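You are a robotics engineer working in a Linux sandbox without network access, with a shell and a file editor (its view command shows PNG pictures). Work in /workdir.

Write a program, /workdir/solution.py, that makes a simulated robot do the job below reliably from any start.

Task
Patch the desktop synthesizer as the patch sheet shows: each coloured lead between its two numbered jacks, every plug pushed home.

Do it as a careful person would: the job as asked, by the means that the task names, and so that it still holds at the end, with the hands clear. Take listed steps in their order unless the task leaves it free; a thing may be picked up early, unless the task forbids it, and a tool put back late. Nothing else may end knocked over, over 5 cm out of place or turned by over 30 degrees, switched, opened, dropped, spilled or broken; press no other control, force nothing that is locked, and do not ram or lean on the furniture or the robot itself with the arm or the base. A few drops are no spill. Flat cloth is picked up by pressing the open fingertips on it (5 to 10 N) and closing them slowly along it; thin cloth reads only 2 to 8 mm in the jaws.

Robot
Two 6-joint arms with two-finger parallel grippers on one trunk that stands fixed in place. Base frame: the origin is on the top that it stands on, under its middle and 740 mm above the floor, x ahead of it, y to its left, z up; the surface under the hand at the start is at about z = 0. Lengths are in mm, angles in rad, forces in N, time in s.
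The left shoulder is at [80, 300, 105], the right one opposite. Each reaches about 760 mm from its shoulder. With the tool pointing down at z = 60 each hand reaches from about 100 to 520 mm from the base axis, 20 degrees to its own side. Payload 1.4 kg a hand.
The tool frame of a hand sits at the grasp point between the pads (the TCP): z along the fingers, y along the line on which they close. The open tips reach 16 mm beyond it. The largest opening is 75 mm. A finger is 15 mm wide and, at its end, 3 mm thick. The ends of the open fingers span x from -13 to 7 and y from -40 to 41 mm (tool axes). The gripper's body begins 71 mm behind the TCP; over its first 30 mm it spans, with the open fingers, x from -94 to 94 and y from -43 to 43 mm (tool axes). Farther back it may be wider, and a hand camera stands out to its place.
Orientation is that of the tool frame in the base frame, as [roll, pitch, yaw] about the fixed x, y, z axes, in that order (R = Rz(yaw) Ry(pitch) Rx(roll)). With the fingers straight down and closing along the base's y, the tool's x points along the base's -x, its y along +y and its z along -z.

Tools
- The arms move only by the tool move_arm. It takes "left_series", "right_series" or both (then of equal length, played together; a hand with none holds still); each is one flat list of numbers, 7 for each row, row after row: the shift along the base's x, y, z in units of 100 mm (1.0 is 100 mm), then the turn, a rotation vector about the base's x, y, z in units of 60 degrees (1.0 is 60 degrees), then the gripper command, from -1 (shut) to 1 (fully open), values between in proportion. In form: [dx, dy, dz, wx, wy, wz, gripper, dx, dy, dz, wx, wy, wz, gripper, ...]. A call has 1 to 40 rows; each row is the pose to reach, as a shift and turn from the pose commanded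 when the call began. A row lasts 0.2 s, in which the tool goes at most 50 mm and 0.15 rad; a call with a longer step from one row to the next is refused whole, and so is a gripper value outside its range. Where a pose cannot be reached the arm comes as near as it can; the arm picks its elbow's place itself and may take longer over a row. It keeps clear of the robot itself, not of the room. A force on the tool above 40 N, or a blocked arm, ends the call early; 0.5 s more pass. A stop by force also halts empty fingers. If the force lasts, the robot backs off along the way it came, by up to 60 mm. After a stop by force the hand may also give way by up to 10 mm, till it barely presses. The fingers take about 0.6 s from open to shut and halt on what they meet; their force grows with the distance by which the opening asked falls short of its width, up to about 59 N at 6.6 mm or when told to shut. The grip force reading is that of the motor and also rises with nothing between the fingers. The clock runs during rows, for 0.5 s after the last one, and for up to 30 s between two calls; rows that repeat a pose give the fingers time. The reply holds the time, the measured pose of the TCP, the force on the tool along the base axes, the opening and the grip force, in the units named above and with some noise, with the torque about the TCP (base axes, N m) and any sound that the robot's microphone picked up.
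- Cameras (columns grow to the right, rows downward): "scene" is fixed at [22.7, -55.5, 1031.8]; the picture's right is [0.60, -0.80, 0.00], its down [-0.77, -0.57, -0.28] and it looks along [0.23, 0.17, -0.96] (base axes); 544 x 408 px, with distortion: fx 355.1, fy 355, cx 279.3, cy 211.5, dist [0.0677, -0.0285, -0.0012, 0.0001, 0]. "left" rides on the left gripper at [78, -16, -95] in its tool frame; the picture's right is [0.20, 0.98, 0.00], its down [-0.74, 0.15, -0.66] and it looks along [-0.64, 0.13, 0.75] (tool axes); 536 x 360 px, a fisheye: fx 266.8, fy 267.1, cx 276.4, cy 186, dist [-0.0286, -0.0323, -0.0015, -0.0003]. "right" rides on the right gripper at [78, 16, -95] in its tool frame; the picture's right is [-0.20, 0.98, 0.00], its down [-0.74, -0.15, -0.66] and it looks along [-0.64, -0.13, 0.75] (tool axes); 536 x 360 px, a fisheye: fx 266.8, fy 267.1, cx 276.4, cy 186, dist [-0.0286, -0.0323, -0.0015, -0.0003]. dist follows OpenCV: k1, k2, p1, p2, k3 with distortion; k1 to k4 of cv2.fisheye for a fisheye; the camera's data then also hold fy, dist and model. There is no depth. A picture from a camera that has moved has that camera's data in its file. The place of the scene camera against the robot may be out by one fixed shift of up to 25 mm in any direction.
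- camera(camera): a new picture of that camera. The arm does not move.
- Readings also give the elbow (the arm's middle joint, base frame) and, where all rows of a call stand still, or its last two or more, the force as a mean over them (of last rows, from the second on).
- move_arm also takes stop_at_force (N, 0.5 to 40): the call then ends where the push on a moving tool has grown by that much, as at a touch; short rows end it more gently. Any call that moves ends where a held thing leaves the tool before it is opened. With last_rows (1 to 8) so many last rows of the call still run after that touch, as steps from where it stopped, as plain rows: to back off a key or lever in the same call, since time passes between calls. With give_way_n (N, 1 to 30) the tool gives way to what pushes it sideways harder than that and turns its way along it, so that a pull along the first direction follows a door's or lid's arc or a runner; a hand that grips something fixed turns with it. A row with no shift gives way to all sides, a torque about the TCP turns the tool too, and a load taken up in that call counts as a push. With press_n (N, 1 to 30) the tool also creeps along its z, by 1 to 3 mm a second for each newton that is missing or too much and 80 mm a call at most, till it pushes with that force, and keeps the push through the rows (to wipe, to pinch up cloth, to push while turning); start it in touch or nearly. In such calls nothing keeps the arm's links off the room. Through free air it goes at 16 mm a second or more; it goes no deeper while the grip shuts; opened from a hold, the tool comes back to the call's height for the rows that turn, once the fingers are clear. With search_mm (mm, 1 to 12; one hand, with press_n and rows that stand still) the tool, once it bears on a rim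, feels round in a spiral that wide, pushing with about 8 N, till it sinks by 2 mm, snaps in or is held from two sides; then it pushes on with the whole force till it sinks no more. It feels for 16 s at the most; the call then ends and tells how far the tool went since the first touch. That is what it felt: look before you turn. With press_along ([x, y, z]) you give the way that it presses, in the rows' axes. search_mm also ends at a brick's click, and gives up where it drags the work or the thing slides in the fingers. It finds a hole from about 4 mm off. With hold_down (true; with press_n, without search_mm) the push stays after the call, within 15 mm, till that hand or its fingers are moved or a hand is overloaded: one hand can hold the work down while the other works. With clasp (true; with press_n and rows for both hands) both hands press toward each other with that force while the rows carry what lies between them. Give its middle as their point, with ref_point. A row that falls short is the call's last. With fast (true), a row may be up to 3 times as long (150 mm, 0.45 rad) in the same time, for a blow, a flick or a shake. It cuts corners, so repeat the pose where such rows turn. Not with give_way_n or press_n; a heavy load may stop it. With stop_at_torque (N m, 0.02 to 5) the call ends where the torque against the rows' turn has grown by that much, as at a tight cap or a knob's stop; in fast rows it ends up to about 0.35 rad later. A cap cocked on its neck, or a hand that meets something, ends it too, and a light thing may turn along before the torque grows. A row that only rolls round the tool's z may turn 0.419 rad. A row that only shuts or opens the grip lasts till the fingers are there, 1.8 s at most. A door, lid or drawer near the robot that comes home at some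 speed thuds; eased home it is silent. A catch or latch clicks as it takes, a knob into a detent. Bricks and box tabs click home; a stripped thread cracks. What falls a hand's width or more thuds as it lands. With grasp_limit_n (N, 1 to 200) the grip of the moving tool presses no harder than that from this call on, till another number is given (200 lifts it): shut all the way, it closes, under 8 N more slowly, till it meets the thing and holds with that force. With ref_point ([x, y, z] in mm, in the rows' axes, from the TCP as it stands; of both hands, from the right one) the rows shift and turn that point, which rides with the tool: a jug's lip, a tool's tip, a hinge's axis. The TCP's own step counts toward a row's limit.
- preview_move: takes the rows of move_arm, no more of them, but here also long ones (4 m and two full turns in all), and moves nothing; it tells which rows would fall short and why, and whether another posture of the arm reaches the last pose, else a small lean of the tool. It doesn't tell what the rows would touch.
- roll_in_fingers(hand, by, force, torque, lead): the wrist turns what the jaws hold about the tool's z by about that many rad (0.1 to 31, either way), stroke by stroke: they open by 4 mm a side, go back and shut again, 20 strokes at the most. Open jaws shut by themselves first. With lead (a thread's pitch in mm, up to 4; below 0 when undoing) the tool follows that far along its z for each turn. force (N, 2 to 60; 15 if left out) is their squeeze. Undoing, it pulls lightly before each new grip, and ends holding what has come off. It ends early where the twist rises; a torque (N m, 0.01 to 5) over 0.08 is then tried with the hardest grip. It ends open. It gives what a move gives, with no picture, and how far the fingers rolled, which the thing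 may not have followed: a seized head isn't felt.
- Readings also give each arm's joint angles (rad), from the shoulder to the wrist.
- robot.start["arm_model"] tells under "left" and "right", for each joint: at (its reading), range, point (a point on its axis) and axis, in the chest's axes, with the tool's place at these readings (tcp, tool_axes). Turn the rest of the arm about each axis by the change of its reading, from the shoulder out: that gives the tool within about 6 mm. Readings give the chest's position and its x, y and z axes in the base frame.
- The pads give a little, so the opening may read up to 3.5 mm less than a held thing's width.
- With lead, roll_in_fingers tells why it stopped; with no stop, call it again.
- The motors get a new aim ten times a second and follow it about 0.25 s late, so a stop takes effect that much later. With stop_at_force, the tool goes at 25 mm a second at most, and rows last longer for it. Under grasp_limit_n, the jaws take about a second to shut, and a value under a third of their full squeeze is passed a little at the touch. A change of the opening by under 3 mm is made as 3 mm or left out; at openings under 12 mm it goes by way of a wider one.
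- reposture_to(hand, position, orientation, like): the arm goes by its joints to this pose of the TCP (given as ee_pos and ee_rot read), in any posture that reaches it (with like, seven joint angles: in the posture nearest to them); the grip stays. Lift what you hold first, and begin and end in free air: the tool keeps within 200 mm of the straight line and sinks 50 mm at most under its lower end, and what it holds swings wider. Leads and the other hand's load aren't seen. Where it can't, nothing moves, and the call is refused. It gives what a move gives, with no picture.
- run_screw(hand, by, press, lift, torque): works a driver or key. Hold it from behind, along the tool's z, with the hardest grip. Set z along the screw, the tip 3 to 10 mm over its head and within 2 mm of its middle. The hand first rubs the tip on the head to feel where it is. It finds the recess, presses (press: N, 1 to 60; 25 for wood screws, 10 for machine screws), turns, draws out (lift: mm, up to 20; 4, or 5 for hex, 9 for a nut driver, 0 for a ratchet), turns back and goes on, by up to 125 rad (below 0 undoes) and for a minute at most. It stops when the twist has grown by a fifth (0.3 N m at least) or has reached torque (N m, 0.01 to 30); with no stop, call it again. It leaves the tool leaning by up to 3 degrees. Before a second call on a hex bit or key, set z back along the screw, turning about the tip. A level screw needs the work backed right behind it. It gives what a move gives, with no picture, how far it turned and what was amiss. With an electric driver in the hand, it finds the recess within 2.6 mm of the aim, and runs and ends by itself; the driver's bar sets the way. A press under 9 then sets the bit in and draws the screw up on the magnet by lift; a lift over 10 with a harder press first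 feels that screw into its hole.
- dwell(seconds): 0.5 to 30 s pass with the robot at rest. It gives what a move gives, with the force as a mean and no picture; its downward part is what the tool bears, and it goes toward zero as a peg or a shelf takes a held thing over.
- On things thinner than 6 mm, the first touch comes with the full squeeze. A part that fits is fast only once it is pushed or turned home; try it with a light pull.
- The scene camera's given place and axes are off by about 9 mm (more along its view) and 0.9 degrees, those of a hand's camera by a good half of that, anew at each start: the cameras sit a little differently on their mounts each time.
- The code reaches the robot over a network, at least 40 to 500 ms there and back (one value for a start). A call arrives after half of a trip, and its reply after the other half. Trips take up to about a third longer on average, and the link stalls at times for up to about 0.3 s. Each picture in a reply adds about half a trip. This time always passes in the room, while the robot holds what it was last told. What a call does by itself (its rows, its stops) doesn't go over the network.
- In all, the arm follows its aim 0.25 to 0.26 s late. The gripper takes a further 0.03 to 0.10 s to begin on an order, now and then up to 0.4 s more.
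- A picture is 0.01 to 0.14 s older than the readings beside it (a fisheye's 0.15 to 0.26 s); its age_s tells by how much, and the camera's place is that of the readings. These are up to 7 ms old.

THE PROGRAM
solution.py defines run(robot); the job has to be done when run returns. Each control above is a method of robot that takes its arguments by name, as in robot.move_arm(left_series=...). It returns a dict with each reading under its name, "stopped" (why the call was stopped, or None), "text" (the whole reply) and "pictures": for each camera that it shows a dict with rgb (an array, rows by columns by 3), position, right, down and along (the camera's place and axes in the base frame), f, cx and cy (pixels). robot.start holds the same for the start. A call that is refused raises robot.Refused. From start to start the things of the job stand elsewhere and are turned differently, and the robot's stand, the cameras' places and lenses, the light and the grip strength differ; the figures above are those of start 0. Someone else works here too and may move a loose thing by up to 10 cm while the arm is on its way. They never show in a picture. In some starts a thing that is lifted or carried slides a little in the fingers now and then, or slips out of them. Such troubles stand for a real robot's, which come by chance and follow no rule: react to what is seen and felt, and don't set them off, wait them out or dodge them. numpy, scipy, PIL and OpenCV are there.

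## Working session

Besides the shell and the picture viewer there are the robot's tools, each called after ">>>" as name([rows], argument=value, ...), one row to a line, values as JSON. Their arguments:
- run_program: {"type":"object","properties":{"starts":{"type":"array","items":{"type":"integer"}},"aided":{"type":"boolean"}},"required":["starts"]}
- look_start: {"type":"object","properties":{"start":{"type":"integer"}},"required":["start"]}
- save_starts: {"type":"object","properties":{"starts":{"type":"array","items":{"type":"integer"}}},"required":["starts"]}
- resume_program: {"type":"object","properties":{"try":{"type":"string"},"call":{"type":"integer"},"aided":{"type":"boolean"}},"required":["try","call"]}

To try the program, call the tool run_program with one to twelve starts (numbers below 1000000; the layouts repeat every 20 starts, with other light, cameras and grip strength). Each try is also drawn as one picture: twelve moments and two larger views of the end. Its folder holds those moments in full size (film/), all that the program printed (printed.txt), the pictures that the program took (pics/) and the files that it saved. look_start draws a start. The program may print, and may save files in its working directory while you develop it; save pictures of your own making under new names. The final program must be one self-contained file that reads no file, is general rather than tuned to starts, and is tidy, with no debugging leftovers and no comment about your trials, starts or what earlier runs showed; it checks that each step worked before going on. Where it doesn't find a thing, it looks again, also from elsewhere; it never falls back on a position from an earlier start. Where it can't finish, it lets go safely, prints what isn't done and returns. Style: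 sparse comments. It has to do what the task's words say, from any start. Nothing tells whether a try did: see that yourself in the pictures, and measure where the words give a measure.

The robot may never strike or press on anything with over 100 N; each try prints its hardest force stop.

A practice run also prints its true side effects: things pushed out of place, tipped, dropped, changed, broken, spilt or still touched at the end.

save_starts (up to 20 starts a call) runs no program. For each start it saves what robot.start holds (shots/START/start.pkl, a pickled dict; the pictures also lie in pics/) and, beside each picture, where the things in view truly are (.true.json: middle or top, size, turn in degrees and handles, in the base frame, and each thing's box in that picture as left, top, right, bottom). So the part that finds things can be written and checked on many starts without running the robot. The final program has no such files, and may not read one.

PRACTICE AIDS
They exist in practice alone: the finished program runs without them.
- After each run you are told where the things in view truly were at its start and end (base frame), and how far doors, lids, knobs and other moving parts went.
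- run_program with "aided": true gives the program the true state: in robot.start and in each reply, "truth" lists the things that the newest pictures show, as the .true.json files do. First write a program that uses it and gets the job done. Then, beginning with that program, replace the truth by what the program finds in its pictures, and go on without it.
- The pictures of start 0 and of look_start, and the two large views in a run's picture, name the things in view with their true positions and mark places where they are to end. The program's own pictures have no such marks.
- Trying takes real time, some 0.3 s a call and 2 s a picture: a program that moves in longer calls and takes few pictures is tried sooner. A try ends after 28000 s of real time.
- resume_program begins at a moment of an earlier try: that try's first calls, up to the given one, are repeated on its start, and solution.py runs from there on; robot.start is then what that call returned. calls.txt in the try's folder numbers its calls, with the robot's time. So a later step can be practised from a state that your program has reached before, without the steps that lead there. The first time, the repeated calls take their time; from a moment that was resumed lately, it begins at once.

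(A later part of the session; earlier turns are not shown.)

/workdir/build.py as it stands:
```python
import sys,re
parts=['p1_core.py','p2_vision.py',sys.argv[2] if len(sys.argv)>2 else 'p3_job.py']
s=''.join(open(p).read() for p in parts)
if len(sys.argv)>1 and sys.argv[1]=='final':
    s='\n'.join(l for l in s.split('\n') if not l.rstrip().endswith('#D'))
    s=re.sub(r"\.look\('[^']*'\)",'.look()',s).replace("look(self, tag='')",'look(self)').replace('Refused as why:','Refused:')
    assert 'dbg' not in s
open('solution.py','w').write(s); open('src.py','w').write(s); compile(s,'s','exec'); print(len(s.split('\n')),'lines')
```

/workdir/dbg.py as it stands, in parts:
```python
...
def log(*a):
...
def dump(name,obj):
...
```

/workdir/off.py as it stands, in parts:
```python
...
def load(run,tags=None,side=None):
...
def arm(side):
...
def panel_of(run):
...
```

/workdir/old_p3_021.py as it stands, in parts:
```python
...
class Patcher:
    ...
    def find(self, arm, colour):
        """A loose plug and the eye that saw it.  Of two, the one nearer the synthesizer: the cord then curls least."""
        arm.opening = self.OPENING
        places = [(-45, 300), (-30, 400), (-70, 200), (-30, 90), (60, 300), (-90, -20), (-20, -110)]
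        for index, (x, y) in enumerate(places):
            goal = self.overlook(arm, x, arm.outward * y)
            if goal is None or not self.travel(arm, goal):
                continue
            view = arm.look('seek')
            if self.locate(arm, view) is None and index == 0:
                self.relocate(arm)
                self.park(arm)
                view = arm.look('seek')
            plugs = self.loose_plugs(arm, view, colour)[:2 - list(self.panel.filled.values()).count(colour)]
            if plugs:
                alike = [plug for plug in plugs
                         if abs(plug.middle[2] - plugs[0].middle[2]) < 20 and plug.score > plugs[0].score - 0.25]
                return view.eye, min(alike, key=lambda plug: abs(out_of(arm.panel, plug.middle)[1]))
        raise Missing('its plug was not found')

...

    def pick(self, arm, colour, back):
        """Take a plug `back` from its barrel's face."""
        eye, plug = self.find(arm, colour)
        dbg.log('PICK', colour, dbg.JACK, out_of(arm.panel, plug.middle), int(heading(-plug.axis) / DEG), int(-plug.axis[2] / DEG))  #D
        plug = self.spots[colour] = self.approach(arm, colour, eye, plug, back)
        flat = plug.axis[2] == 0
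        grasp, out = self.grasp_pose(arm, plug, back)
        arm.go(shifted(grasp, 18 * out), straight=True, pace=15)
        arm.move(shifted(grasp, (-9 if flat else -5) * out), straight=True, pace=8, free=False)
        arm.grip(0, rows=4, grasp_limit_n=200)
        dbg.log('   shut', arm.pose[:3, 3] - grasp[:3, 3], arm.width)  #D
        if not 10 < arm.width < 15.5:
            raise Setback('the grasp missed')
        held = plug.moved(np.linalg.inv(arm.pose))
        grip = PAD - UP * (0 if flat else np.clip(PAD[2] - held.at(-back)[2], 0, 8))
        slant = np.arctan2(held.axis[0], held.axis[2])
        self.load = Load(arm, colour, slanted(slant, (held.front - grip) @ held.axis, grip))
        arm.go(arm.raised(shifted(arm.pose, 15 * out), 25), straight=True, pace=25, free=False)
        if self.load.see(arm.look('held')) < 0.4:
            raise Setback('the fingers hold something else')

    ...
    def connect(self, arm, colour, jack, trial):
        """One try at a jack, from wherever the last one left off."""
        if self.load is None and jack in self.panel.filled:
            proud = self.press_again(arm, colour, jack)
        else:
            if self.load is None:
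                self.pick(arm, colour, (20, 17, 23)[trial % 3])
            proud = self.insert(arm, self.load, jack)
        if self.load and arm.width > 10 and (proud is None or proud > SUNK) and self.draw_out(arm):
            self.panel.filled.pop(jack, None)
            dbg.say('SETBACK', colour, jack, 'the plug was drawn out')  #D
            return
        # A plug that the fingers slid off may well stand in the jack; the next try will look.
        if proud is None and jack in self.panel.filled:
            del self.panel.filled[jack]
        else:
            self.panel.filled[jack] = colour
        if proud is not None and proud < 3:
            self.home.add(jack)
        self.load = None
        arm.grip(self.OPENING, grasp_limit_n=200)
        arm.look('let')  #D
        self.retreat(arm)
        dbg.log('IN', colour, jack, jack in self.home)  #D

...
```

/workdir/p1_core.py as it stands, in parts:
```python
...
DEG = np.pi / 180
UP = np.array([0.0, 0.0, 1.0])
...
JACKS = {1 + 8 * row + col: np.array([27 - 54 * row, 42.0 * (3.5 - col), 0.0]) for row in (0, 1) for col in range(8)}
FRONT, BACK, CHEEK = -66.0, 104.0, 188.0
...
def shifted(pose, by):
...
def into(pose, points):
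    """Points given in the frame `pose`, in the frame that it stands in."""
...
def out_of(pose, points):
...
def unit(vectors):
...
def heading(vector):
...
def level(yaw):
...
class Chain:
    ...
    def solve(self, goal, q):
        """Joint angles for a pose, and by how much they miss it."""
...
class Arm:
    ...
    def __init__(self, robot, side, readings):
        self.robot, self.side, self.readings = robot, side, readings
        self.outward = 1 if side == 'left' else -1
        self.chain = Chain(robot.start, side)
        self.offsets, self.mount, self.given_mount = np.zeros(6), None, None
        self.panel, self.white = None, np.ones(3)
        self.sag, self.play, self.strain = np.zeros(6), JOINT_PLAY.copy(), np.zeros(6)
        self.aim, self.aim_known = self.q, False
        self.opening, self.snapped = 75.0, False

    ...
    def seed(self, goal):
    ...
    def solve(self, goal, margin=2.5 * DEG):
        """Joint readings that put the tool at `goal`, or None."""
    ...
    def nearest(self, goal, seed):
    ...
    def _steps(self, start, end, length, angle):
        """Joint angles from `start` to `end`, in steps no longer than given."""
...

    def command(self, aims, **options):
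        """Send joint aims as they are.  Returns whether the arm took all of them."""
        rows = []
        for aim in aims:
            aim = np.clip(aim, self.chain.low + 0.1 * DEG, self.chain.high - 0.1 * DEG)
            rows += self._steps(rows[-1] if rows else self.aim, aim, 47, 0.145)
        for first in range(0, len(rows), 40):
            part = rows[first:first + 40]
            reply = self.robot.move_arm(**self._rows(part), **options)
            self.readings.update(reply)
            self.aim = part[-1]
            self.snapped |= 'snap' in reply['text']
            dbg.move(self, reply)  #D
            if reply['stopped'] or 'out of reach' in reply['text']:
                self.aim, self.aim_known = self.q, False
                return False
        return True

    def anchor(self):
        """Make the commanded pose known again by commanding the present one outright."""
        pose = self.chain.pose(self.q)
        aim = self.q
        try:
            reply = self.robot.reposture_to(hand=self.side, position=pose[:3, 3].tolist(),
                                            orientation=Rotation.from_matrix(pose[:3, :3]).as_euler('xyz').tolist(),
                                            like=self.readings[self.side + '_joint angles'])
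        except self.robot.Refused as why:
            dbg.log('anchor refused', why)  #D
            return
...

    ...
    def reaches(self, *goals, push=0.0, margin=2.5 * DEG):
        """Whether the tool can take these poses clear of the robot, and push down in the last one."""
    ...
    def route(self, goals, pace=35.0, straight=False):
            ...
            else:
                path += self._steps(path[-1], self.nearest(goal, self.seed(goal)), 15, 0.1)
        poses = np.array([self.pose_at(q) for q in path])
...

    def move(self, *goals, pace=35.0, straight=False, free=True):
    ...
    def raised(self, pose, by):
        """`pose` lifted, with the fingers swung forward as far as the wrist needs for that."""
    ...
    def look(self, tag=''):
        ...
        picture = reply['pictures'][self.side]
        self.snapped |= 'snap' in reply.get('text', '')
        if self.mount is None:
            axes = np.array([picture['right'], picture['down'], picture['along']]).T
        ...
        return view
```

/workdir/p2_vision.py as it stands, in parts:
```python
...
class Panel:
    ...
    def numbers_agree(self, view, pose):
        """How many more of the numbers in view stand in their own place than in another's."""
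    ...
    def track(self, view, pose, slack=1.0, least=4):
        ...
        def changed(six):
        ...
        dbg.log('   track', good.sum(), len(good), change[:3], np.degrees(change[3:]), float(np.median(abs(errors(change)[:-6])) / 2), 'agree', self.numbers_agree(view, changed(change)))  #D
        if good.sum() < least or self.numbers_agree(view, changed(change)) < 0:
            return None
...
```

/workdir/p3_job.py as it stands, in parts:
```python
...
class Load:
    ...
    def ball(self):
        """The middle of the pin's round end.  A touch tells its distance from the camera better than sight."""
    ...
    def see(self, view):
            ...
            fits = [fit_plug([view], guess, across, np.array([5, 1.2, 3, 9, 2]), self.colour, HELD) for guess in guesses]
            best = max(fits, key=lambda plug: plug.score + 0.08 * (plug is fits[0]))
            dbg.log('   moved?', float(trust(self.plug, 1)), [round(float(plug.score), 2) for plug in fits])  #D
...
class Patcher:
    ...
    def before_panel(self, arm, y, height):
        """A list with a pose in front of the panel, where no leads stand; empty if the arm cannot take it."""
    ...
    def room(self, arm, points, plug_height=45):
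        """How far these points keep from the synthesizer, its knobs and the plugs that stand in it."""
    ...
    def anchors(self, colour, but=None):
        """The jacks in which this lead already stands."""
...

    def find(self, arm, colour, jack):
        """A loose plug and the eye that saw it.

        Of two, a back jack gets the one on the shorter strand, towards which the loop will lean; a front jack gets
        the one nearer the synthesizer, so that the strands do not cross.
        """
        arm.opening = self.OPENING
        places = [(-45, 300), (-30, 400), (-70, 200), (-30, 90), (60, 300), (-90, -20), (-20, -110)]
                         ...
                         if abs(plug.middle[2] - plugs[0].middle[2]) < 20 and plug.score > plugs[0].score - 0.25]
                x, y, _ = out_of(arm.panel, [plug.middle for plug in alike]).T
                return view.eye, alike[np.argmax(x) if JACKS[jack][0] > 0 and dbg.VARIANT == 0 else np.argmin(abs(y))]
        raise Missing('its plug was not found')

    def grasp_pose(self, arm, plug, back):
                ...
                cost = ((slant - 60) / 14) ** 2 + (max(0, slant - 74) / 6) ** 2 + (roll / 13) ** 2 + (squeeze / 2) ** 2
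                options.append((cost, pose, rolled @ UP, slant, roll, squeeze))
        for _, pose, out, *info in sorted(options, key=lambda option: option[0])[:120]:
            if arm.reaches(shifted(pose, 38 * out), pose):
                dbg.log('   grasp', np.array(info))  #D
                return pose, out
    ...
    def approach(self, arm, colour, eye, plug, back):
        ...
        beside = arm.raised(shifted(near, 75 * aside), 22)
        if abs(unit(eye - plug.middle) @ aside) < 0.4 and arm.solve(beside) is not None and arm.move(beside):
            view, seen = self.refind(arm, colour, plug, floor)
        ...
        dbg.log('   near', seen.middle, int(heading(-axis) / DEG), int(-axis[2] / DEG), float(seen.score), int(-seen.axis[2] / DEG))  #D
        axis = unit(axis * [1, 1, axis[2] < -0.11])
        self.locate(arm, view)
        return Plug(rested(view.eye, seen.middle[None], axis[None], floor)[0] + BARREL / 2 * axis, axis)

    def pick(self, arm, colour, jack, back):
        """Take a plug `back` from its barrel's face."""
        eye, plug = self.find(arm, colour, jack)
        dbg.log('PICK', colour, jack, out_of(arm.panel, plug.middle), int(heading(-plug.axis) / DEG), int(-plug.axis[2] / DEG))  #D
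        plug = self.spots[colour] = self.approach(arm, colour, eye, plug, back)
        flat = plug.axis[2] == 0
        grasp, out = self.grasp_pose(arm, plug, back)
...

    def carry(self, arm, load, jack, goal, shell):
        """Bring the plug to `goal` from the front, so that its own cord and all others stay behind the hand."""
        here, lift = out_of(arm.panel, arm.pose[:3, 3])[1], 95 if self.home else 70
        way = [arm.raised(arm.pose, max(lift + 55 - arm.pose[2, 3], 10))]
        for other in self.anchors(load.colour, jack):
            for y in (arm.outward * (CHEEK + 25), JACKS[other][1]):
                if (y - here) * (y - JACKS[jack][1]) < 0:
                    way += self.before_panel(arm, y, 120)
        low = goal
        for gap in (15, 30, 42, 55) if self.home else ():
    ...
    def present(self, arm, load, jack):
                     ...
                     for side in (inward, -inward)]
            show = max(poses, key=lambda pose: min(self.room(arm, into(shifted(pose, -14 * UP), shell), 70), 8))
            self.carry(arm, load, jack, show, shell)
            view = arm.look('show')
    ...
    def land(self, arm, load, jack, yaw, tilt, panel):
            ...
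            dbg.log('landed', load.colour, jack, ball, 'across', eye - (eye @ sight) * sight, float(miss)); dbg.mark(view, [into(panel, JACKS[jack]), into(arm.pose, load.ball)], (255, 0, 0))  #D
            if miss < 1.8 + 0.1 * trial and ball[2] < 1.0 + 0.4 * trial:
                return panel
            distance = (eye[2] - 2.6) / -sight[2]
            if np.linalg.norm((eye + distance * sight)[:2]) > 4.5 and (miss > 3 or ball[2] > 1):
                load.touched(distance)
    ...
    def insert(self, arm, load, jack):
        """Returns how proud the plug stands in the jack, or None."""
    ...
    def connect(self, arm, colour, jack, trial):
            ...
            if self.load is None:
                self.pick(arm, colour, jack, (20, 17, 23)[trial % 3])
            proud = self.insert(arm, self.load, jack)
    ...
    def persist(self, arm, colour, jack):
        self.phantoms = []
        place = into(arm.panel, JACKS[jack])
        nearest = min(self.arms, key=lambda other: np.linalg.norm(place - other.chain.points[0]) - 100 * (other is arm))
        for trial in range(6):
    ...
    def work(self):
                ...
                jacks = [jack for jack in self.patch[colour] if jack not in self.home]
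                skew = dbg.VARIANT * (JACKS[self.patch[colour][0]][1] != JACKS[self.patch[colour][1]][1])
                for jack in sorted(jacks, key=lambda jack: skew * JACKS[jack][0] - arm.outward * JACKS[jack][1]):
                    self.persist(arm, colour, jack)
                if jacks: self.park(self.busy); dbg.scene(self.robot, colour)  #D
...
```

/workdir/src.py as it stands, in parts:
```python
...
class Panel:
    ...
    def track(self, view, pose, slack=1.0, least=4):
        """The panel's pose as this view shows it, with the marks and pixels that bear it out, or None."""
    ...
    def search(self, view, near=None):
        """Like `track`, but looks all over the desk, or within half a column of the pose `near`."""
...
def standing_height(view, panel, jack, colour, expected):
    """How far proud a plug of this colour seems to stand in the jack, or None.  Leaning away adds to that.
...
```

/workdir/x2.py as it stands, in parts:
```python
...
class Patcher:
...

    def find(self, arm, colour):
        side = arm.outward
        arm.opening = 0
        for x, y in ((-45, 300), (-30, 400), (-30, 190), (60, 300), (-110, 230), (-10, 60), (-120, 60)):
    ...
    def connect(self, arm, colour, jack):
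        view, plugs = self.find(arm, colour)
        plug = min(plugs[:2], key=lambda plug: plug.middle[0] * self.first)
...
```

View /workdir/v/m.png

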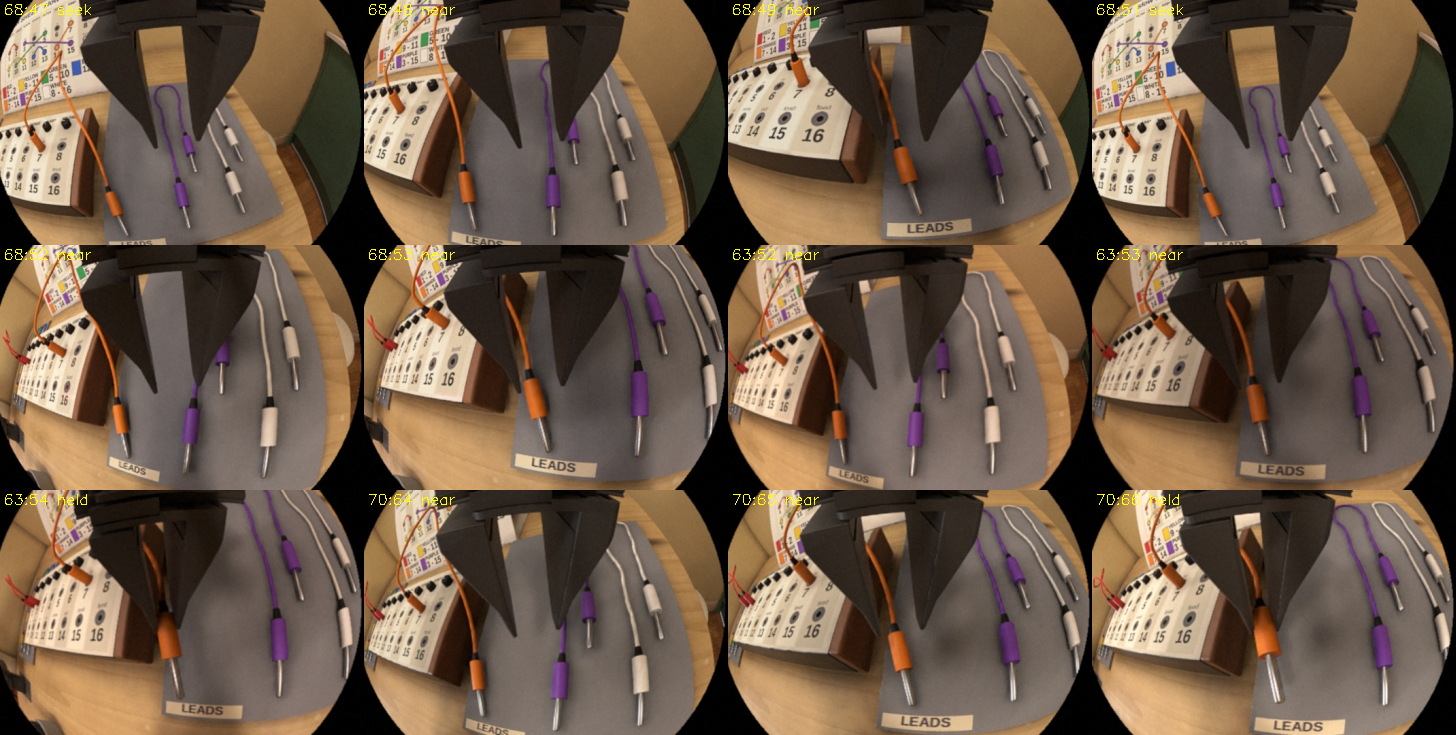

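```bash
cd /workdir; python s3.py '022*' 7 14 | grep -v '!!' | cut -c1-170
```

```text
61 ora 7 #42 P(24,-264,-36|0,-1) g65/0/0 d2 w12.8 c1/55 T66,19 y-16/38/29 L(1,-1,-1)0.6 a(-3,-0,37|20.5) F18z14 se0.50 
61 ora 14 #52 P(-51,-220,-35|17,2) g79/-24/2 d1 w12.7 s78@.75 c3/55 T81,22 y-16/44/29 L(0,-0,-1)0.6 a(1,0,42|24.5) a(-1,-0,37|19.0) F18z16 se0.00 
62 ora 14 #36 P(-52,-239,-32|0,0) g65/-4/0 d-4 w12.7 c1/42 T66,18 y-16/38/29 L(1,-1,-2)0.6 a(-3,-1,36|20.5) F18z12 se0.00 
62 ora 7 #46 P(14,-261,-30|37,-4) g77/-8/0 d-5 w12.7 c2/15 M T78,17 y-16/44/29 L(1,-2,2)3.6 L(-1,2,1)2.1 T81,19 L(2,-2,-1)1.1 a(-2,-1,34|20.0) F23z8 se0.50 
63 ora 7 #41 P(26,-265,-36|-2,0) g69/0/0 d2 w12.5 c1/55 T72,20 y-16/44/29 L(2,-2,-1)1.8 a(-3,-0,39|21.0) F18z14 se0.50 
63 ora 14 #51 P(-50,-220,-35|12,8) STOP(force) g77/-32/2 d6 w12.9 s76@.79 c3/55 T73,27 y-16/44/29 L(1,-0,-1)0.8 a(-4,-1,46|21.5) F18z20 se0.00 
64 ora 14 #35 P(-50,-238,-36|0,0) g65/-4/0 d1 w12.4 c1/55 T65,18 y-16/37/29 L(1,-1,-1)0.8 a(-2,-0,38|21.5) F13z16 se1.00 
64 ora 7 #65 P(-59,-269,-35|30,0) g73/-8/0 d-0 w12.8 c2/15 T71,25 y-16/43/29 L(2,-2,-2)1.1 a(-0,-0,42|20.5) F18z20 se0.50 
65 ora 7 #58 P(25,-265,-36|0,0) g73/0/0 d1 w12.7 c1/55 T73,19 y-16/44/29 L(2,-1,-1)1.4 a(-3,-0,36|21.0) F18z12 se0.50 
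65 ora 14 #68 P(-54,-224,-22|10,25) g76/-20/1 d-1 w12.7 c3/55 T80,22 y-16/44/29 L(0,-1,-1)0.9 a(1,-0,40|22.5) F13z17 se0.00 
66 ora 14 #38 P(-50,-238,-36|0,1) g65/-4/0 d1 w12.6 s64@.79 c1/55 T66,18 y-16/38/29 L(2,-1,-1)1.2 a(-3,-1,38|21.5) F18z14 se0.00 
66 ora 7 #48 P(5,-253,-27|63,14) g64/-4/1 d-6 w12.7 c2/15 M c1/30 M c1/15 T65,19 y-16/36/29 L(1,-1,-1)0.9 a(-1,-1,39|21.5) F18z14 se0.50 
67 ora 14 #72 P(-50,-238,-36|0,0) g65/0/0 d2 w12.6 c1/55 T67,17 y-16/39/29 L(1,-1,-1)1.1 a(-2,-0,37|21.0) F18z12 se0.00 
67 ora 7 #99 P(-56,-268,-35|28,1) g61/0/0 d-3 w12.6 c2/15 T70,16 y-16/42/29 L(2,-0,-1)1.3 a(1,-0,33|20.5) F18z10 se0.50 
68 ora 7 #37 P(24,-265,-35|0,-1) g65/0/0 d2 w12.6 c1/55 T65,18 y-16/37/29 L(0,-1,-1)0.8 a(-6,-1,39|22.0) F18z14 se0.50 
68 ora 14 #55 P(-52,-223,-35|18,2) g78/-32/1 d2 w12.6 M s77@.65 c3/55 T79,25 y-16/44/29 L(1,-0,-1)0.5 a(-4,-0,46|24.0) a(-4,0,42|19.5) F18z20 se0.00 
69 ora 7 #41 P(27,-264,-40|-1,0) g65/0/0 d6 w12.6 c1/55 T67,19 y-16/39/29 L(2,-1,-1)1.2 a(-4,-0,40|22.0) F23z14 se0.50 
69 ora 14 #51 P(-52,-222,-26|10,25) g76/-24/0 d3 w12.8 s77@.79 c3/55 T82,26 y-16/44/29 L(0,-0,-0)1.0 a(-2,-0,47|24.0) a(-3,-0,42|19.5) F18z19 se0.00 
70 ora 7 #53 P(28,-264,-41|0,2) g65/0/0 d6 w12.6 c1/55 T64,19 y-16/36/29 L(1,-1,-1)0.9 a(-4,-1,39|21.0) F13z17 se0.50 
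70 ora 14 #83 P(-43,-272,-44|40,0) g77/-8/0 d5 w12.6 c3/55 T74,22 y-16/44/29 L(2,-1,-2)0.8 a(-2,-0,42|22.5) F13z20 se1.00 
71 ora 14 #37 P(-50,-238,-37|0,0) g65/-4/1 d3 w12.6 c1/55 T66,18 y-16/38/29 L(1,-1,-1)0.9 a(-6,-0,37|20.5) F23z11 se0.00 
71 ora 7 #47 P(6,-253,-26|63,15) g68/0/0 d-6 w12.6 c2/15 T70,18 y-16/42/29 L(2,-1,-1)1.0 a(-4,-1,36|20.0) F18z14 se0.50 
72 ora 14 #37 P(-50,-238,-35|-1,2) g65/-4/0 d2 w12.8 c1/55 T65,19 y-16/37/29 L(0,-1,-1)0.9 a(-6,-0,39|20.5) F23z12 se0.50 
72 ora 7 #47 P(7,-249,-30|62,9) g61/-4/0 d-4 w13.0 c2/15 s62@.75 T61,18 y-16/33/29 L(1,-1,-1)0.8 a(1,-0,39|24.5) a(-4,-0,36|19.0) F13z16 se0.50 
```

```bash
cd /workdir; python pk.py 022 4 1.35 crop=170,130,430,330 67:85-96; python tr.py 022 67:84-96 | cut -c1-110; awk '/PICK orange 7/{f=1} /SETBACK orange 7/{exit} f' runs/022_start67/log.txt | grep -E 'miss|touch|landed|held' | cut -c1-150
```

```text
67 84 near ('orange', [329.0, -214.0, 15.0], 90, 131.0) tool [ 345. -209.   60.] F [ 0.3 -0.9  1.7] near [ 328
67 85 held ('orange', [330.0, -218.0, 53.0], 86, 134.0) tool [ 337. -209.   64.] F [ 0.4  0.6 -1.2] held slant
67 86 show ('orange', [332.0, -25.0, 94.0], 30, 113.0) tool [328. -25. 114.] F [-0.4  1.6  1.9] held slant 77.
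67 87 gauge ('orange', [331.0, -25.0, 81.0], 30, 113.0) tool [328. -24. 100.] F [-2.5 -4.2  4.7] track 13 13 [
67 88 hover ('orange', [357.0, -54.0, 82.0], 31, 113.0) tool [354. -54. 103.] F [2.1 4.5 1.8] track 6 6 [0.3 0
67 89 land ('orange', [363.0, -56.0, 78.0], 30, 112.0) tool [357. -54.  97.] F [ 2.  -0.8  3.7] track 7 7 [-2.
67 90 hover ('orange', [356.0, -55.0, 87.0], 31, 113.0) tool [352. -55. 106.] F [ 0.5 -0.5  1.2] track 7 7 [ 1
67 91 land ('orange', [358.0, -53.0, 81.0], 31, 112.0) tool [352. -51. 100.] F [ 1.5 -1.   4. ] track 6 6 [-2.
67 92 hover ('orange', [358.0, -53.0, 87.0], 31, 113.0) tool [354. -53. 107.] F [0.9 0.7 1.2] track 7 7 [ 2.6 
67 93 land ('orange', [362.0, -52.0, 82.0], 30, 112.0) tool [355. -50. 100.] F [ 0.9 -2.7  4.4] track 7 7 [-2.
67 94 hover ('orange', [355.0, -53.0, 82.0], 32, 113.0) tool [351. -53. 103.] F [0.2 3.5 1. ] track 7 7 [ 3.4 
67 95 land ('orange', [360.0, -55.0, 81.0], 30, 112.0) tool [354. -52. 101.] F [0.9 0.6 6.1] track 7 7 [-2.9  
67 96 hover ('orange', [355.0, -53.0, 85.0], 31, 113.0) tool [353. -53. 105.] F [-0.2  1.5  0.9] track 6 6 [ 3
[572.0]    pic 85 r held
[572.0]    held slant 77.00 side -0.08 reach 20.55 grip [-0.8 -0.8 11.1] clear 0.95 trust 0.95
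[578.7]    held slant 77.08 side -0.07 reach 20.63 grip [-0.8 -0.6 11.2] clear 0.91 trust 0.91
[581.9]    touched slant 74.36 reach 20.63
[585.9]    held slant 74.50 side -0.38 reach 20.76 grip [-0.9 -0.5 11.4] clear 0.94 trust 0.94
[590.6]    miss [ 0.4 -0.2] 3 [-0.2  0.5]
[592.4]    touch [ 2.7 -1.8 -0.5] [-1.6 -3.3 -0.1]
[596.3] landed orange 7 [ 3.7 -2.6 -1.3] across [ 0.1 -0.9  0.8] 2.23
[599.2]    held slant 73.72 side -1.01 reach 21.77 grip [-0.4 -0.2  9.7] clear 1.00 trust 1.00
[608.0]    miss [ 1.1 -0.8] 6 [-0.1  0.4]
[609.9]    touch [-2.   1.5  2.4] [-1.3 -2.5  3.4]
[613.7] landed orange 7 [-2.3  1.6  1.7] across [0.2 0.4 0. ] 1.27
[616.6]    held slant 73.97 side -1.09 reach 21.88 grip [-0.4 -0.2  9.5] clear 1.00 trust 1.00
[625.4]    miss [1.5 2. ] 6 [-0.1  0.4]
[627.2]    touch [1.7 2.3 1.3] [-2.2 -4.2  2. ]
[631.0] landed orange 7 [2.  1.6 1.6] across [1.9 1.7 1.7] 3.87
[634.0]    held slant 73.83 side -1.04 reach 22.14 grip [-0.1 -0.1  8.7] clear 0.89 trust 0.89
[638.6]    miss [0.  0.6] 3 [-0.6  0.2]
[640.4]    touch [-1.1 -0.2  0.8] [-2.  -4.3  2.6]
[644.3] landed orange 7 [ 0.2 -1.8  1.2] across [-0.  -1.7  1.3] 3.07
[647.1]    held slant 73.72 side -0.92 reach 22.13 grip [-0.1 -0.1  8.7] clear 1.00 trust 1.00
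[651.7]    miss [ 0.6 -0. ] 3 [-0.2  0.3]
[653.6]    touch [-1.8  0.5  0.7] [-1.4 -3.2  1.8]
[657.4] landed orange 7 [-0.1 -0.6  1.3] across [ 0.3 -0.8  1.1] 2.45
```

View /workdir/v/m.png

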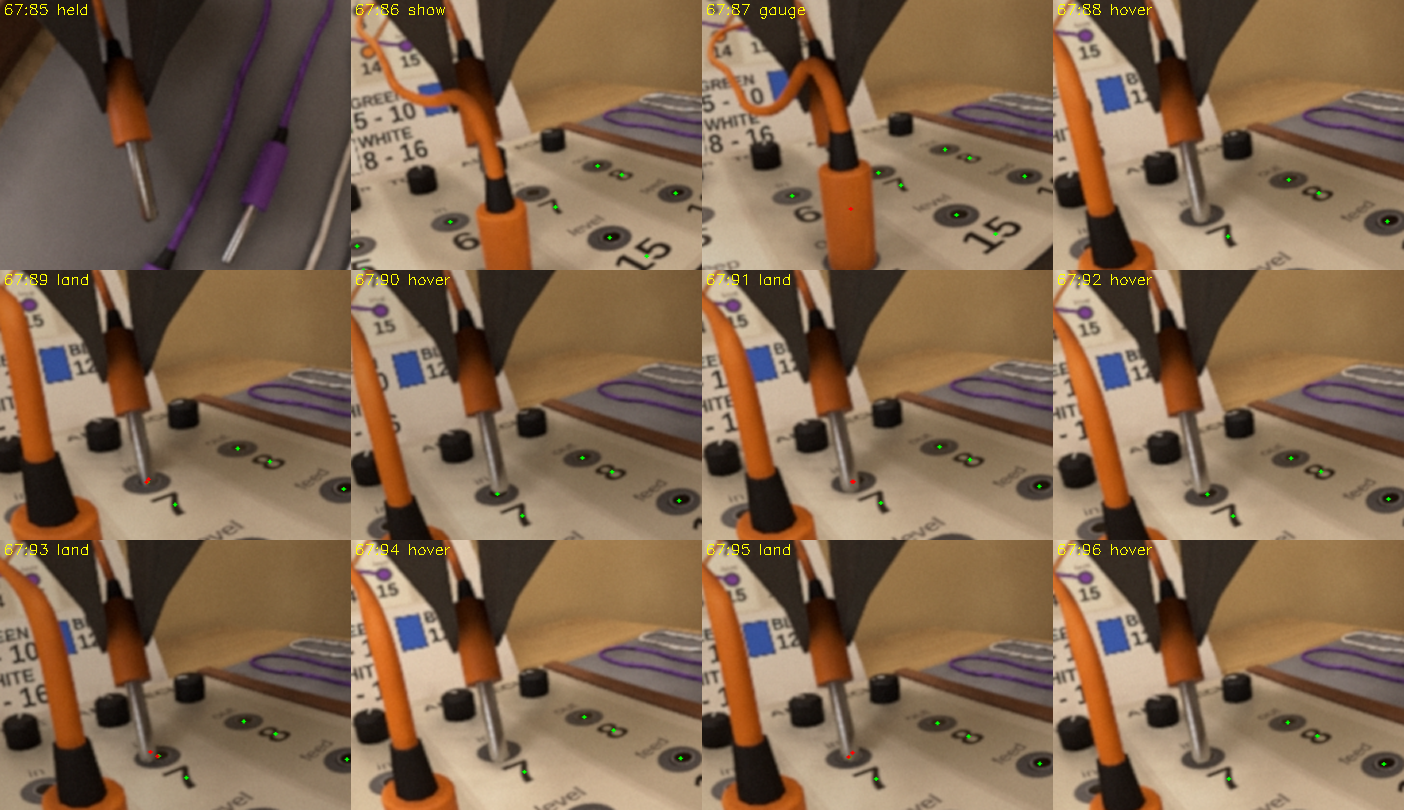

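```bash
cd /workdir; cat > ld.py <<'E'
import sys,glob,re,pickle,numpy as np
rows=[]
for run in sys.argv[1:]:
  for rd in sorted(glob.glob(f'runs/{run}_start*')):
    L=open(rd+'/log.txt').read().split('\n'); y0=None
    for i,l in enumerate(L):
        if m:=re.search(r'pic (\d+) . (\S+)',l): pic,tag=int(m[1]),m[2]
        if m:=re.search(r'landed (\S+) (\d+) \[(.*?)\] across \[(.*?)\] (\S+)',l):
            d=pickle.load(open(f'{rd}/d/{pic:03d}.pkl','rb')); b=np.array(m[3].split(),float)
            T=[x for x in d['truth'] if x[0]==m[1] and x[2]>8]
            if not T: continue
            x=min(T,key=lambda x:np.linalg.norm(np.array(x[1])-d['tool'][:3,3]))
            if np.linalg.norm(np.array(x[1])-d['tool'][:3,3])>60: continue
            nxt=[k for k in L[i+1:i+14] if 'pic ' in k][:1]
            rows.append((run+rd[-2:],pic,int(m[2]),*b,float(m[5]),x[1][2]-50,x[2],'arc' in nxt[0] if nxt else False))
pickle.dump(rows,open('/tmp/ld.pkl','wb'))
A=np.array([r[3:] for r in rows],float)
ok=A[:,6]>0
for Lp in (20,24,28,32,36): print(Lp,np.std((A[:,4]-Lp*np.cos(np.radians(A[:,5])))[ok&(A[:,2]<-.5)]))
E
python ld.py 021 022; python - <<'E'
import pickle,numpy as np
rows=pickle.load(open('/tmp/ld.pkl','rb')); A=np.array([r[3:] for r in rows],float)
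h=A[:,4]-30*np.cos(np.radians(A[:,5]))
print(np.histogram(h,np.arange(-2,9,.5)))
for lo,hi in((-9,-2),(-2,-1),(-1,-.5),(-.5,0),(0,.5),(.5,1),(1,1.5),(1.5,9)):
    for a,b in((0,1.8),(1.8,2.6),(2.6,3.5),(3.5,30)):
        s=(A[:,2]>=lo)&(A[:,2]<hi)&(A[:,3]>=a)&(A[:,3]<b)
        if s.any(): print('z',lo,hi,'miss',a,b,s.sum(),np.sort(h[s]).round(1) if s.sum()<12 else np.percentile(h[s],[0,10,50,90,100]).round(1))
E
```

```text
20 0.4867864873531286
24 0.4522440786640949
28 0.506951257826649
32 0.628001351627093
36 0.7852917077029641
(array([  0,   0,   2,   0,   0,   0,  38, 123,  71,   1,   0,   3,   6,
         8,  23,   6,  10,   0,   1,   0,   0]), array([-2. , -1.5, -1. , -0.5,  0. ,  0.5,  1. ,  1.5,  2. ,  2.5,  3. ,
        3.5,  4. ,  4.5,  5. ,  5.5,  6. ,  6.5,  7. ,  7.5,  8. ,  8.5]))
z -9 -2 miss 0 1.8 8 [-0.5  1.   1.3  1.7  1.8  1.8  1.8  2. ]
z -9 -2 miss 1.8 2.6 2 [2.1 3.7]
z -9 -2 miss 2.6 3.5 2 [2.  4.9]
z -9 -2 miss 3.5 30 4 [3.8 4.3 4.7 5. ]
z -2 -1 miss 0 1.8 169 [-0.5  1.3  1.8  2.   5.2]
z -2 -1 miss 1.8 2.6 9 [1.  1.8 1.8 1.8 2.  2.  2.  2.3 4.7]
z -1 -0.5 miss 0 1.8 44 [1.3 1.3 1.8 2.3 4.5]
z -1 -0.5 miss 1.8 2.6 3 [1.8 1.8 2. ]
z -0.5 0 miss 0 1.8 4 [1.4 1.8 5.4 5.5]
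z 0 0.5 miss 0 1.8 2 [4.9 5.4]
z 0 0.5 miss 1.8 2.6 1 [5.1]
z 0 0.5 miss 2.6 3.5 1 [4.9]
z 0.5 1 miss 0 1.8 1 [5.4]
z 1 1.5 miss 0 1.8 1 [5.7]
z 1 1.5 miss 1.8 2.6 3 [5.7 6.  6.2]
z 1 1.5 miss 2.6 3.5 2 [5.  6.2]
z 1.5 9 miss 0 1.8 1 [5.3]
z 1.5 9 miss 1.8 2.6 3 [5.  5.3 5.8]
z 1.5 9 miss 2.6 3.5 10 [5.  5.  5.3 5.3 5.4 6.  6.  6.2 6.2 6.3]
z 1.5 9 miss 3.5 30 11 [1.8 4.2 4.4 4.9 5.  5.1 5.4 5.4 5.8 6.  6.2]
```

```bash
cd /workdir; for i in 1 2 3; do cp p${i}_*.py old_p${i}_022.py; done
python - <<'E'
import re
def sub(path,old,new,n=1):
    s=open(path).read(); assert s.count(old)>=1,(path,old); assert n!=1 or s.count(old)==1,(old,s.count(old)); open(path,'w').write(s.replace(old,new))
C,V,J='p1_core.py','p2_vision.py','p3_job.py'
# core
sub(C,"self.opening, self.snapped = 75.0, False","self.opening, self.snapped, self.popped = 75.0, False, False")
sub(C,"            self.snapped |= 'snap' in reply['text']\n","            self.listen(reply)\n")
sub(C,"        self.snapped |= 'snap' in reply.get('text', '')\n","        self.listen(reply)\n")
sub(C,"    def command(self, aims, **options):","""    def listen(self, reply):
        \"\"\"A plug snaps as it goes home and pops as it is pulled.\"\"\"
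        heard = reply.get('text', '').partition('heard:')[2]
        self.snapped |= 'snap' in heard
        self.popped |= 'pop' in heard

    def command(self, aims, **options):""")
sub(C,"                path += self._steps(path[-1], self.nearest(goal, self.seed(goal)), 15, 0.1)",
      "                path += self._steps(path[-1], self.nearest(goal, self.seed(goal) - self.offsets), 15, 0.1)")
sub(C,"""        pose = self.chain.pose(self.q)
        aim = self.q
""","""        aim, pose = self.q, self.chain.pose(self.q)
""")
# vision
sub(V,"self.numbers_agree(view, changed(change)) < 0:","self.numbers_agree(view, changed(change)) < -1:")
# job
sub(J,"plug.score + 0.08 * (plug is fits[0])","plug.score + 0.15 * (plug is fits[0])")
sub(J,'''    def find(self, arm, colour, jack):
        """A loose plug and the eye that saw it.

        Of two, a back jack gets the one on the shorter strand, towards which the loop will lean; a front jack gets
        the one nearer the synthesizer, so that the strands do not cross.
        """
''','''    def find(self, arm, colour):
        """A loose plug and the eye that saw it; of two, the one nearer the synthesizer."""
''')
sub(J,'''                x, y, _ = out_of(arm.panel, [plug.middle for plug in alike]).T
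                return view.eye, alike[np.argmax(x) if JACKS[jack][0] > 0 and dbg.VARIANT == 0 else np.argmin(abs(y))]
''','''                return view.eye, min(alike, key=lambda plug: abs(out_of(arm.panel, plug.middle)[1]))
''')
sub(J,"self.find(arm, colour, jack)","self.find(arm, colour)")
sub(J,"""                options.append((cost, pose, rolled @ UP, slant, roll, squeeze))
        for _, pose, out, *info in sorted(""","""                options.append((cost, pose, rolled @ UP))
                dbg.LAST[id(pose)] = slant, roll, squeeze  #D
        for _, pose, out in sorted(""")
sub(J,"np.array(info)","np.array(dbg.LAST[id(pose)])")
sub(J,"""        if abs(unit(eye - plug.middle) @ aside) < 0.4 and arm.solve(beside) is not None and arm.move(beside):""",
"""        if arm.solve(beside) is not None and arm.move(beside):""")
sub(J,"""        axis = unit(axis * [1, 1, axis[2] < -0.11])
""","""        # Once the other end stands in its jack, the cord tips the plug onto its pin.
        dip = -np.arcsin(axis[2])
        dip = max(dip + 2.5 * DEG, 6 * DEG) if self.anchors(colour) else dip * (dip > 6.5 * DEG)
        axis = np.cos(dip) * level(heading(axis)) - np.sin(dip) * UP
""")
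sub(J,"flat = plug.axis[2] == 0","flat = plug.axis[2] > -np.sin(13 * DEG)")
sub(J,"""    def pick(self, arm, colour, jack, back):""","""    def pick(self, arm, colour, back):""")
sub(J,"dbg.log('PICK', colour, jack,","dbg.log('PICK', colour, dbg.JACK,")
sub(J,"self.pick(arm, colour, jack, (20","self.pick(arm, colour, (20")
sub(J,"        self.phantoms = []\n        place","        self.phantoms = []\n        dbg.JACK = jack  #D\n        place")
sub(J,'''        here, lift = out_of(arm.panel, arm.pose[:3, 3])[1], 95 if self.home else 70
        way = [arm.raised(arm.pose, max(lift + 55 - arm.pose[2, 3], 10))]
        for other in self.anchors(load.colour, jack):
            for y in (arm.outward * (CHEEK + 25), JACKS[other][1]):
                if (y - here) * (y - JACKS[jack][1]) < 0:
                    way += self.before_panel(arm, y, 120)
''','''        here, there, lift = out_of(arm.panel, arm.pose[:3, 3])[1], JACKS[jack][1], 95 if self.home else 70
        passing = any(arm.outward * (JACKS[other][1] - there) >= 0 for other in self.panel.filled)
        stops = [JACKS[other][1] for other in self.anchors(load.colour, jack)]
        way = self.way_out(arm) if passing else []
        start = way[0] if way else arm.pose
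        way.append(arm.raised(start, max(lift + 55 - start[2, 3], 10)))
        for y in [arm.outward * (CHEEK + 25)] + stops if passing or stops else []:
            if (y - here) * (y - there) < 0:
                way += self.before_panel(arm, y, 120)
''')
sub(J,'''    def carry(self, arm''','''    def way_out(self, arm):
        """A list with a pose to back out to, if the hand is low beside the cheek where loops may hang over it."""
        x, y, z = out_of(arm.panel, arm.pose[:3, 3])
        shift = arm.panel[:3, :3] @ [min(-60 - x, -35), np.sign(y) * (CHEEK + 107) - y, 0]
        for share in (1, 0.7, 0.4) if CHEEK < abs(y) < CHEEK + 110 and z < 50 else ():
            pose = arm.raised(shifted(arm.pose, share * shift), 8)
            if arm.reaches(pose):
                return [pose]
        return []

    def carry(self, arm''')
sub(J,'''            show = max(poses, key=lambda pose: min(self.room(arm, into(shifted(pose, -14 * UP), shell), 70), 8))
''','''            points = np.vstack([shell, np.linspace(arm.mount[:3, 3], load.ball, 16)[:-2]])
            show = max(poses, key=lambda pose: min(self.room(arm, into(shifted(pose, -10 * UP), points), 70), 8))
''')
sub(J,'''            if miss < 1.8 + 0.1 * trial and ball[2] < 1.0 + 0.4 * trial:
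''','''            if miss < 2.6 and ball[2] < 0.12 * trial - 0.45:
''')
sub(J,"> 4.5 and (miss > 3 or ball[2] > 1):","> 3.5 and (miss > 3 or ball[2] > 0):")
sub(J,'''                skew = dbg.VARIANT * (JACKS[self.patch[colour][0]][1] != JACKS[self.patch[colour][1]][1])
                for jack in sorted(jacks, key=lambda jack: skew * JACKS[jack][0] - arm.outward * JACKS[jack][1]):
''','''                skew = JACKS[self.patch[colour][0]][1] != JACKS[self.patch[colour][1]][1]
                for jack in sorted(jacks, key=lambda jack: skew * JACKS[jack][0] - arm.outward * JACKS[jack][1]):
''')
E
cat > /tmp/ld2.py <<'E'
import sys; sys.path.insert(0,'/workdir')
import glob,re,pickle,numpy as np
hs=[]
for rd in sorted(glob.glob('/workdir/runs/022_start*')):
    col=None
    for l in open(rd+'/log.txt'):
        if m:=re.search(r'PICK (\S+)',l): col=m[1]
        if m:=re.search(r'pic (\d+) . gauge',l):
            d=pickle.load(open(f'{rd}/d/{int(m[1]):03d}.pkl','rb')); T=[x for x in d['truth'] if x[0]==col and x[2]>8 and x[1][2]>60]
            if T: hs.append(T[0][1][2]-50-30*np.cos(np.radians(T[0][2])))
print(np.percentile(hs,[5,25,50,75,95]))
E
python /tmp/ld2.py; cat off.py | head -40; cat t_let.py | head -30
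```

```text
[4.74668209 5.15667859 5.3848544  5.76140879 6.03109639]
from src import *
import pickle,glob,re
import dbg
dbg.log=lambda *a:None
ST=pickle.load(open('/workdir/shots/0/start.pkl','rb'))
def load(run,tags=None,side=None):
    out=[]; lag={}; last={}
    for l in open(f'/workdir/runs/{run}/log.txt'):
        m=re.search(r'mv (.) .*?lag \[(.*?)\]',l)
        if m: last[m[1]]=np.array(m[2].split(),float)
        m=re.search(r'pic (\d+) (.) ?(.*)',l)
        if m and m[2]!='s' and (tags is None or m[3].strip() in tags) and (side is None or side[0]==m[2]):
            d=pickle.load(open(f'/workdir/runs/{run}/d/{int(m[1]):03d}.pkl','rb')); v=View(d['pic'],d['q'],d['pose'],d.get('white',np.ones(3))); v.d=d; v.n=int(m[1]); v.lag=last.get(m[2]); out.append(v)
    return out
def arm(side):
    class R: start=ST; camera=lambda camera: ST
    a=Arm(R,side,dict(ST)); a.look(); return a
def panel_of(run):
    P=Panel(); V=load(run,['cal','find'],'left'); T=[(v,P.search(v)) for v in V]; P.learn(*zip(*[(v,r[0]) for v,r in T if r])); return P
from off import *
import sys
dbg.mark=lambda *a,**k:None
for st in sys.argv[2:]:
    run=f'{sys.argv[1]}_start{st}'; P=panel_of(run); out=[]
    L=open(f'runs/{run}/log.txt').read().split('\n'); ins={}
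    for i,l in enumerate(L):
        if m:=re.search(r'pic (\d+) . let',l):
            w=next(x for x in L[i:] if ' IN ' in x or 'SETBACK' in x).split(); ins[int(m[1])]=(w[2],int(w[3]),w[-1])
    for v in load(run,['let']):
        col,jack,ok=ins[v.n]; P.filled[jack]=col
        r=P.track(v,v.d['panel'],least=1)
        if not r: out.append(f'{jack}:X'); continue
        out.append(f"{jack}:{standing_height(v,r[0],jack,col,0)}{'' if ok=='True' else '!'}")
    print(st,' '.join(out))
```

```bash
cd /workdir; python build.py dev; cat > t_ins.py <<'E'
from off import *
import sys
dbg.mark=lambda *a,**k:None
PATCH=dict(red=(1,2),yellow=(9,11),green=(5,10),blue=(12,13),orange=(7,14),purple=(3,15),white=(8,16))
for st in sys.argv[2:]:
    run=f'{sys.argv[1]}_start{st}'; P=panel_of(run); P.filled={j:c for c,js in PATCH.items() for j in js}
    res={j:[] for j in range(1,17) if j in P.filled}; eyes=[]
    for v in load(run,['inspect'])[:4]:
        r=P.track(v,v.d['panel'])
        if not r: continue
        e=out_of(r[0],v.eye); eyes.append(e.round()); 
        for j in res:
            if abs(JACKS[j][1]-e[1])<150:
                a,b=[standing_height(v,r[0],j,P.filled[j],x) for x in (0,22)]
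                res[j].append(f'{a}' if a is not None and b is not None and abs(a-b)<2 else f'({a},{b})')
    print(st,*eyes); print('   ',' '.join(f"{j}:{'/'.join(x)}" for j,x in res.items()).replace('.0','').replace('None','N'))
E
python t_ins.py 022 61 62 63 64 65 > /tmp/a1.txt & python t_ins.py 022 68 69 71 72 > /tmp/a2.txt; wait; cat /tmp/a1.txt /tmp/a2.txt
```

```text
1652 lines
61 [-207.  169.  220.] [-203.   82.  225.] [-195. -164.  214.] [-193.  -87.  215.]
    1:(0.5,22.5)/3.5 2:3/22 3:2/(0.5,22.5) 5:2.5/2/2 7:2/(0.5,22.5) 8:(N,N)/3.5 9:1.5/2 10:2/2 11:2.5/2 12:1/0.5/0.5 13:0.5/0.5/0 14:2/1/1 15:1/0.5 16:2/2.5
62 [-206.  154.  204.] [-200.   80.  209.] [-203. -168.  232.] [-206.  -91.  230.]
    1:(0.5,22.5)/22 2:2/2.5 3:1.5/(0.5,N) 5:2/1.5/2 7:1/(0.5,22.5) 8:3.5/3 9:1.5/2 10:1/1.5 11:1.5/1.5 12:0.5/-0.5/0.5 13:0/0.5/0 14:1.5/1/0.5 15:1/0.5 16:3/3
63 [-194.  171.  223.] [-193.   88.  225.] [-201. -169.  212.] [-194.  -92.  218.]
    1:(0.5,N)/3 2:2.5/(N,N) 3:1.5/1 5:2.5/1.5/2 7:2/(0.5,22.5) 8:(N,N)/2.5 9:1.5/2 10:2/2 11:2/1.5 12:0.5/0.5 13:1/1/0 14:1.5/1 15:1/0.5 16:3/2
64 [-196.  148.  215.] [-196.   71.  220.] [-198. -166.  216.] [-198.  -92.  213.]
    1:(0.5,22.5)/2.5 2:1.5/3 3:1/(0.5,22.5) 5:2/1/2 7:1.5/(0.5,N) 8:(N,N)/2 9:1/1.5 10:1/1.5 11:1/1 12:0.5/0/0.5 13:0/1/0 14:2/1/0.5 15:0.5/0.5 16:2.5/2
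65 [-200.  156.  229.] [-197.   74.  229.] [-186. -160.  211.] [-186.  -80.  212.]
    1:(0.5,22.5)/2 2:2/2 3:1.5/(0.5,22.5)/1 5:2/2/2.5 7:2/1.5 8:3.5/3 9:1/1.5 10:1/1.5 11:2/1.5/2.5 12:0.5/0/0.5 13:0.5/0.5/0 14:1.5/1/1 15:1/0.5 16:2/2.5
68 [-210.  168.  226.] [-205.   84.  231.] [-188. -163.  216.] [-186.  -80.  221.]
    1:(0.5,22.5)/2 2:1.5/2 3:1/(0.5,22.5)/0.5 5:2/1/2 7:1.5/1.5 8:(N,N)/3 9:1/1.5 10:1/1.5 11:1/1/1.5 12:0.5/0/0.5 13:0.5/0.5/0.5 14:1.5/0.5/0.5 15:0.5/0.5 16:2/2.5
69 [-202.  171.  224.] [-197.   84.  228.] [-204. -170.  223.] [-197.  -86.  229.]
    1:(0.5,22.5)/2.5 2:2/2 3:1/(0.5,22.5)/0.5 5:1.5/1/1.5 7:1/(0.5,22.5) 8:(N,N)/3 9:1/1.5 10:1/1 11:1/1/1.5 12:0/0 13:0.5/0.5/0 14:1/0.5/0.5 15:0.5/0.5 16:1.5/2.5
71 [-189.  165.  228.] [-195.   86.  223.] [-201. -159.  211.] [-198.  -82.  220.]
    1:(0.5,22.5)/2 2:1.5/(N,3) 3:1.5/(0.5,N)/1 5:1.5/2/2 7:1.5/1 8:5/3 9:1/1 10:1/1.5 11:1/1/1.5 12:0.5/0/1 13:0/1/0.5 14:1/0.5/0.5 15:1/1 16:1.5/3
72 [-207.  171.  223.] [-206.   93.  225.] [-190. -147.  231.] [-191.  -69.  232.]
    1:(0.5,N)/1.5 2:2/(N,N) 3:1/1/1 5:1.5/1.5/(N,N) 7:1.5/2 8:3.5/2.5 9:1/1.5 10:1/1.5 11:1.5/1.5/2 12:0/0.5 13:0/0.5/0 14:1.5/1 15:1/0.5 16:2.5/2.5
```

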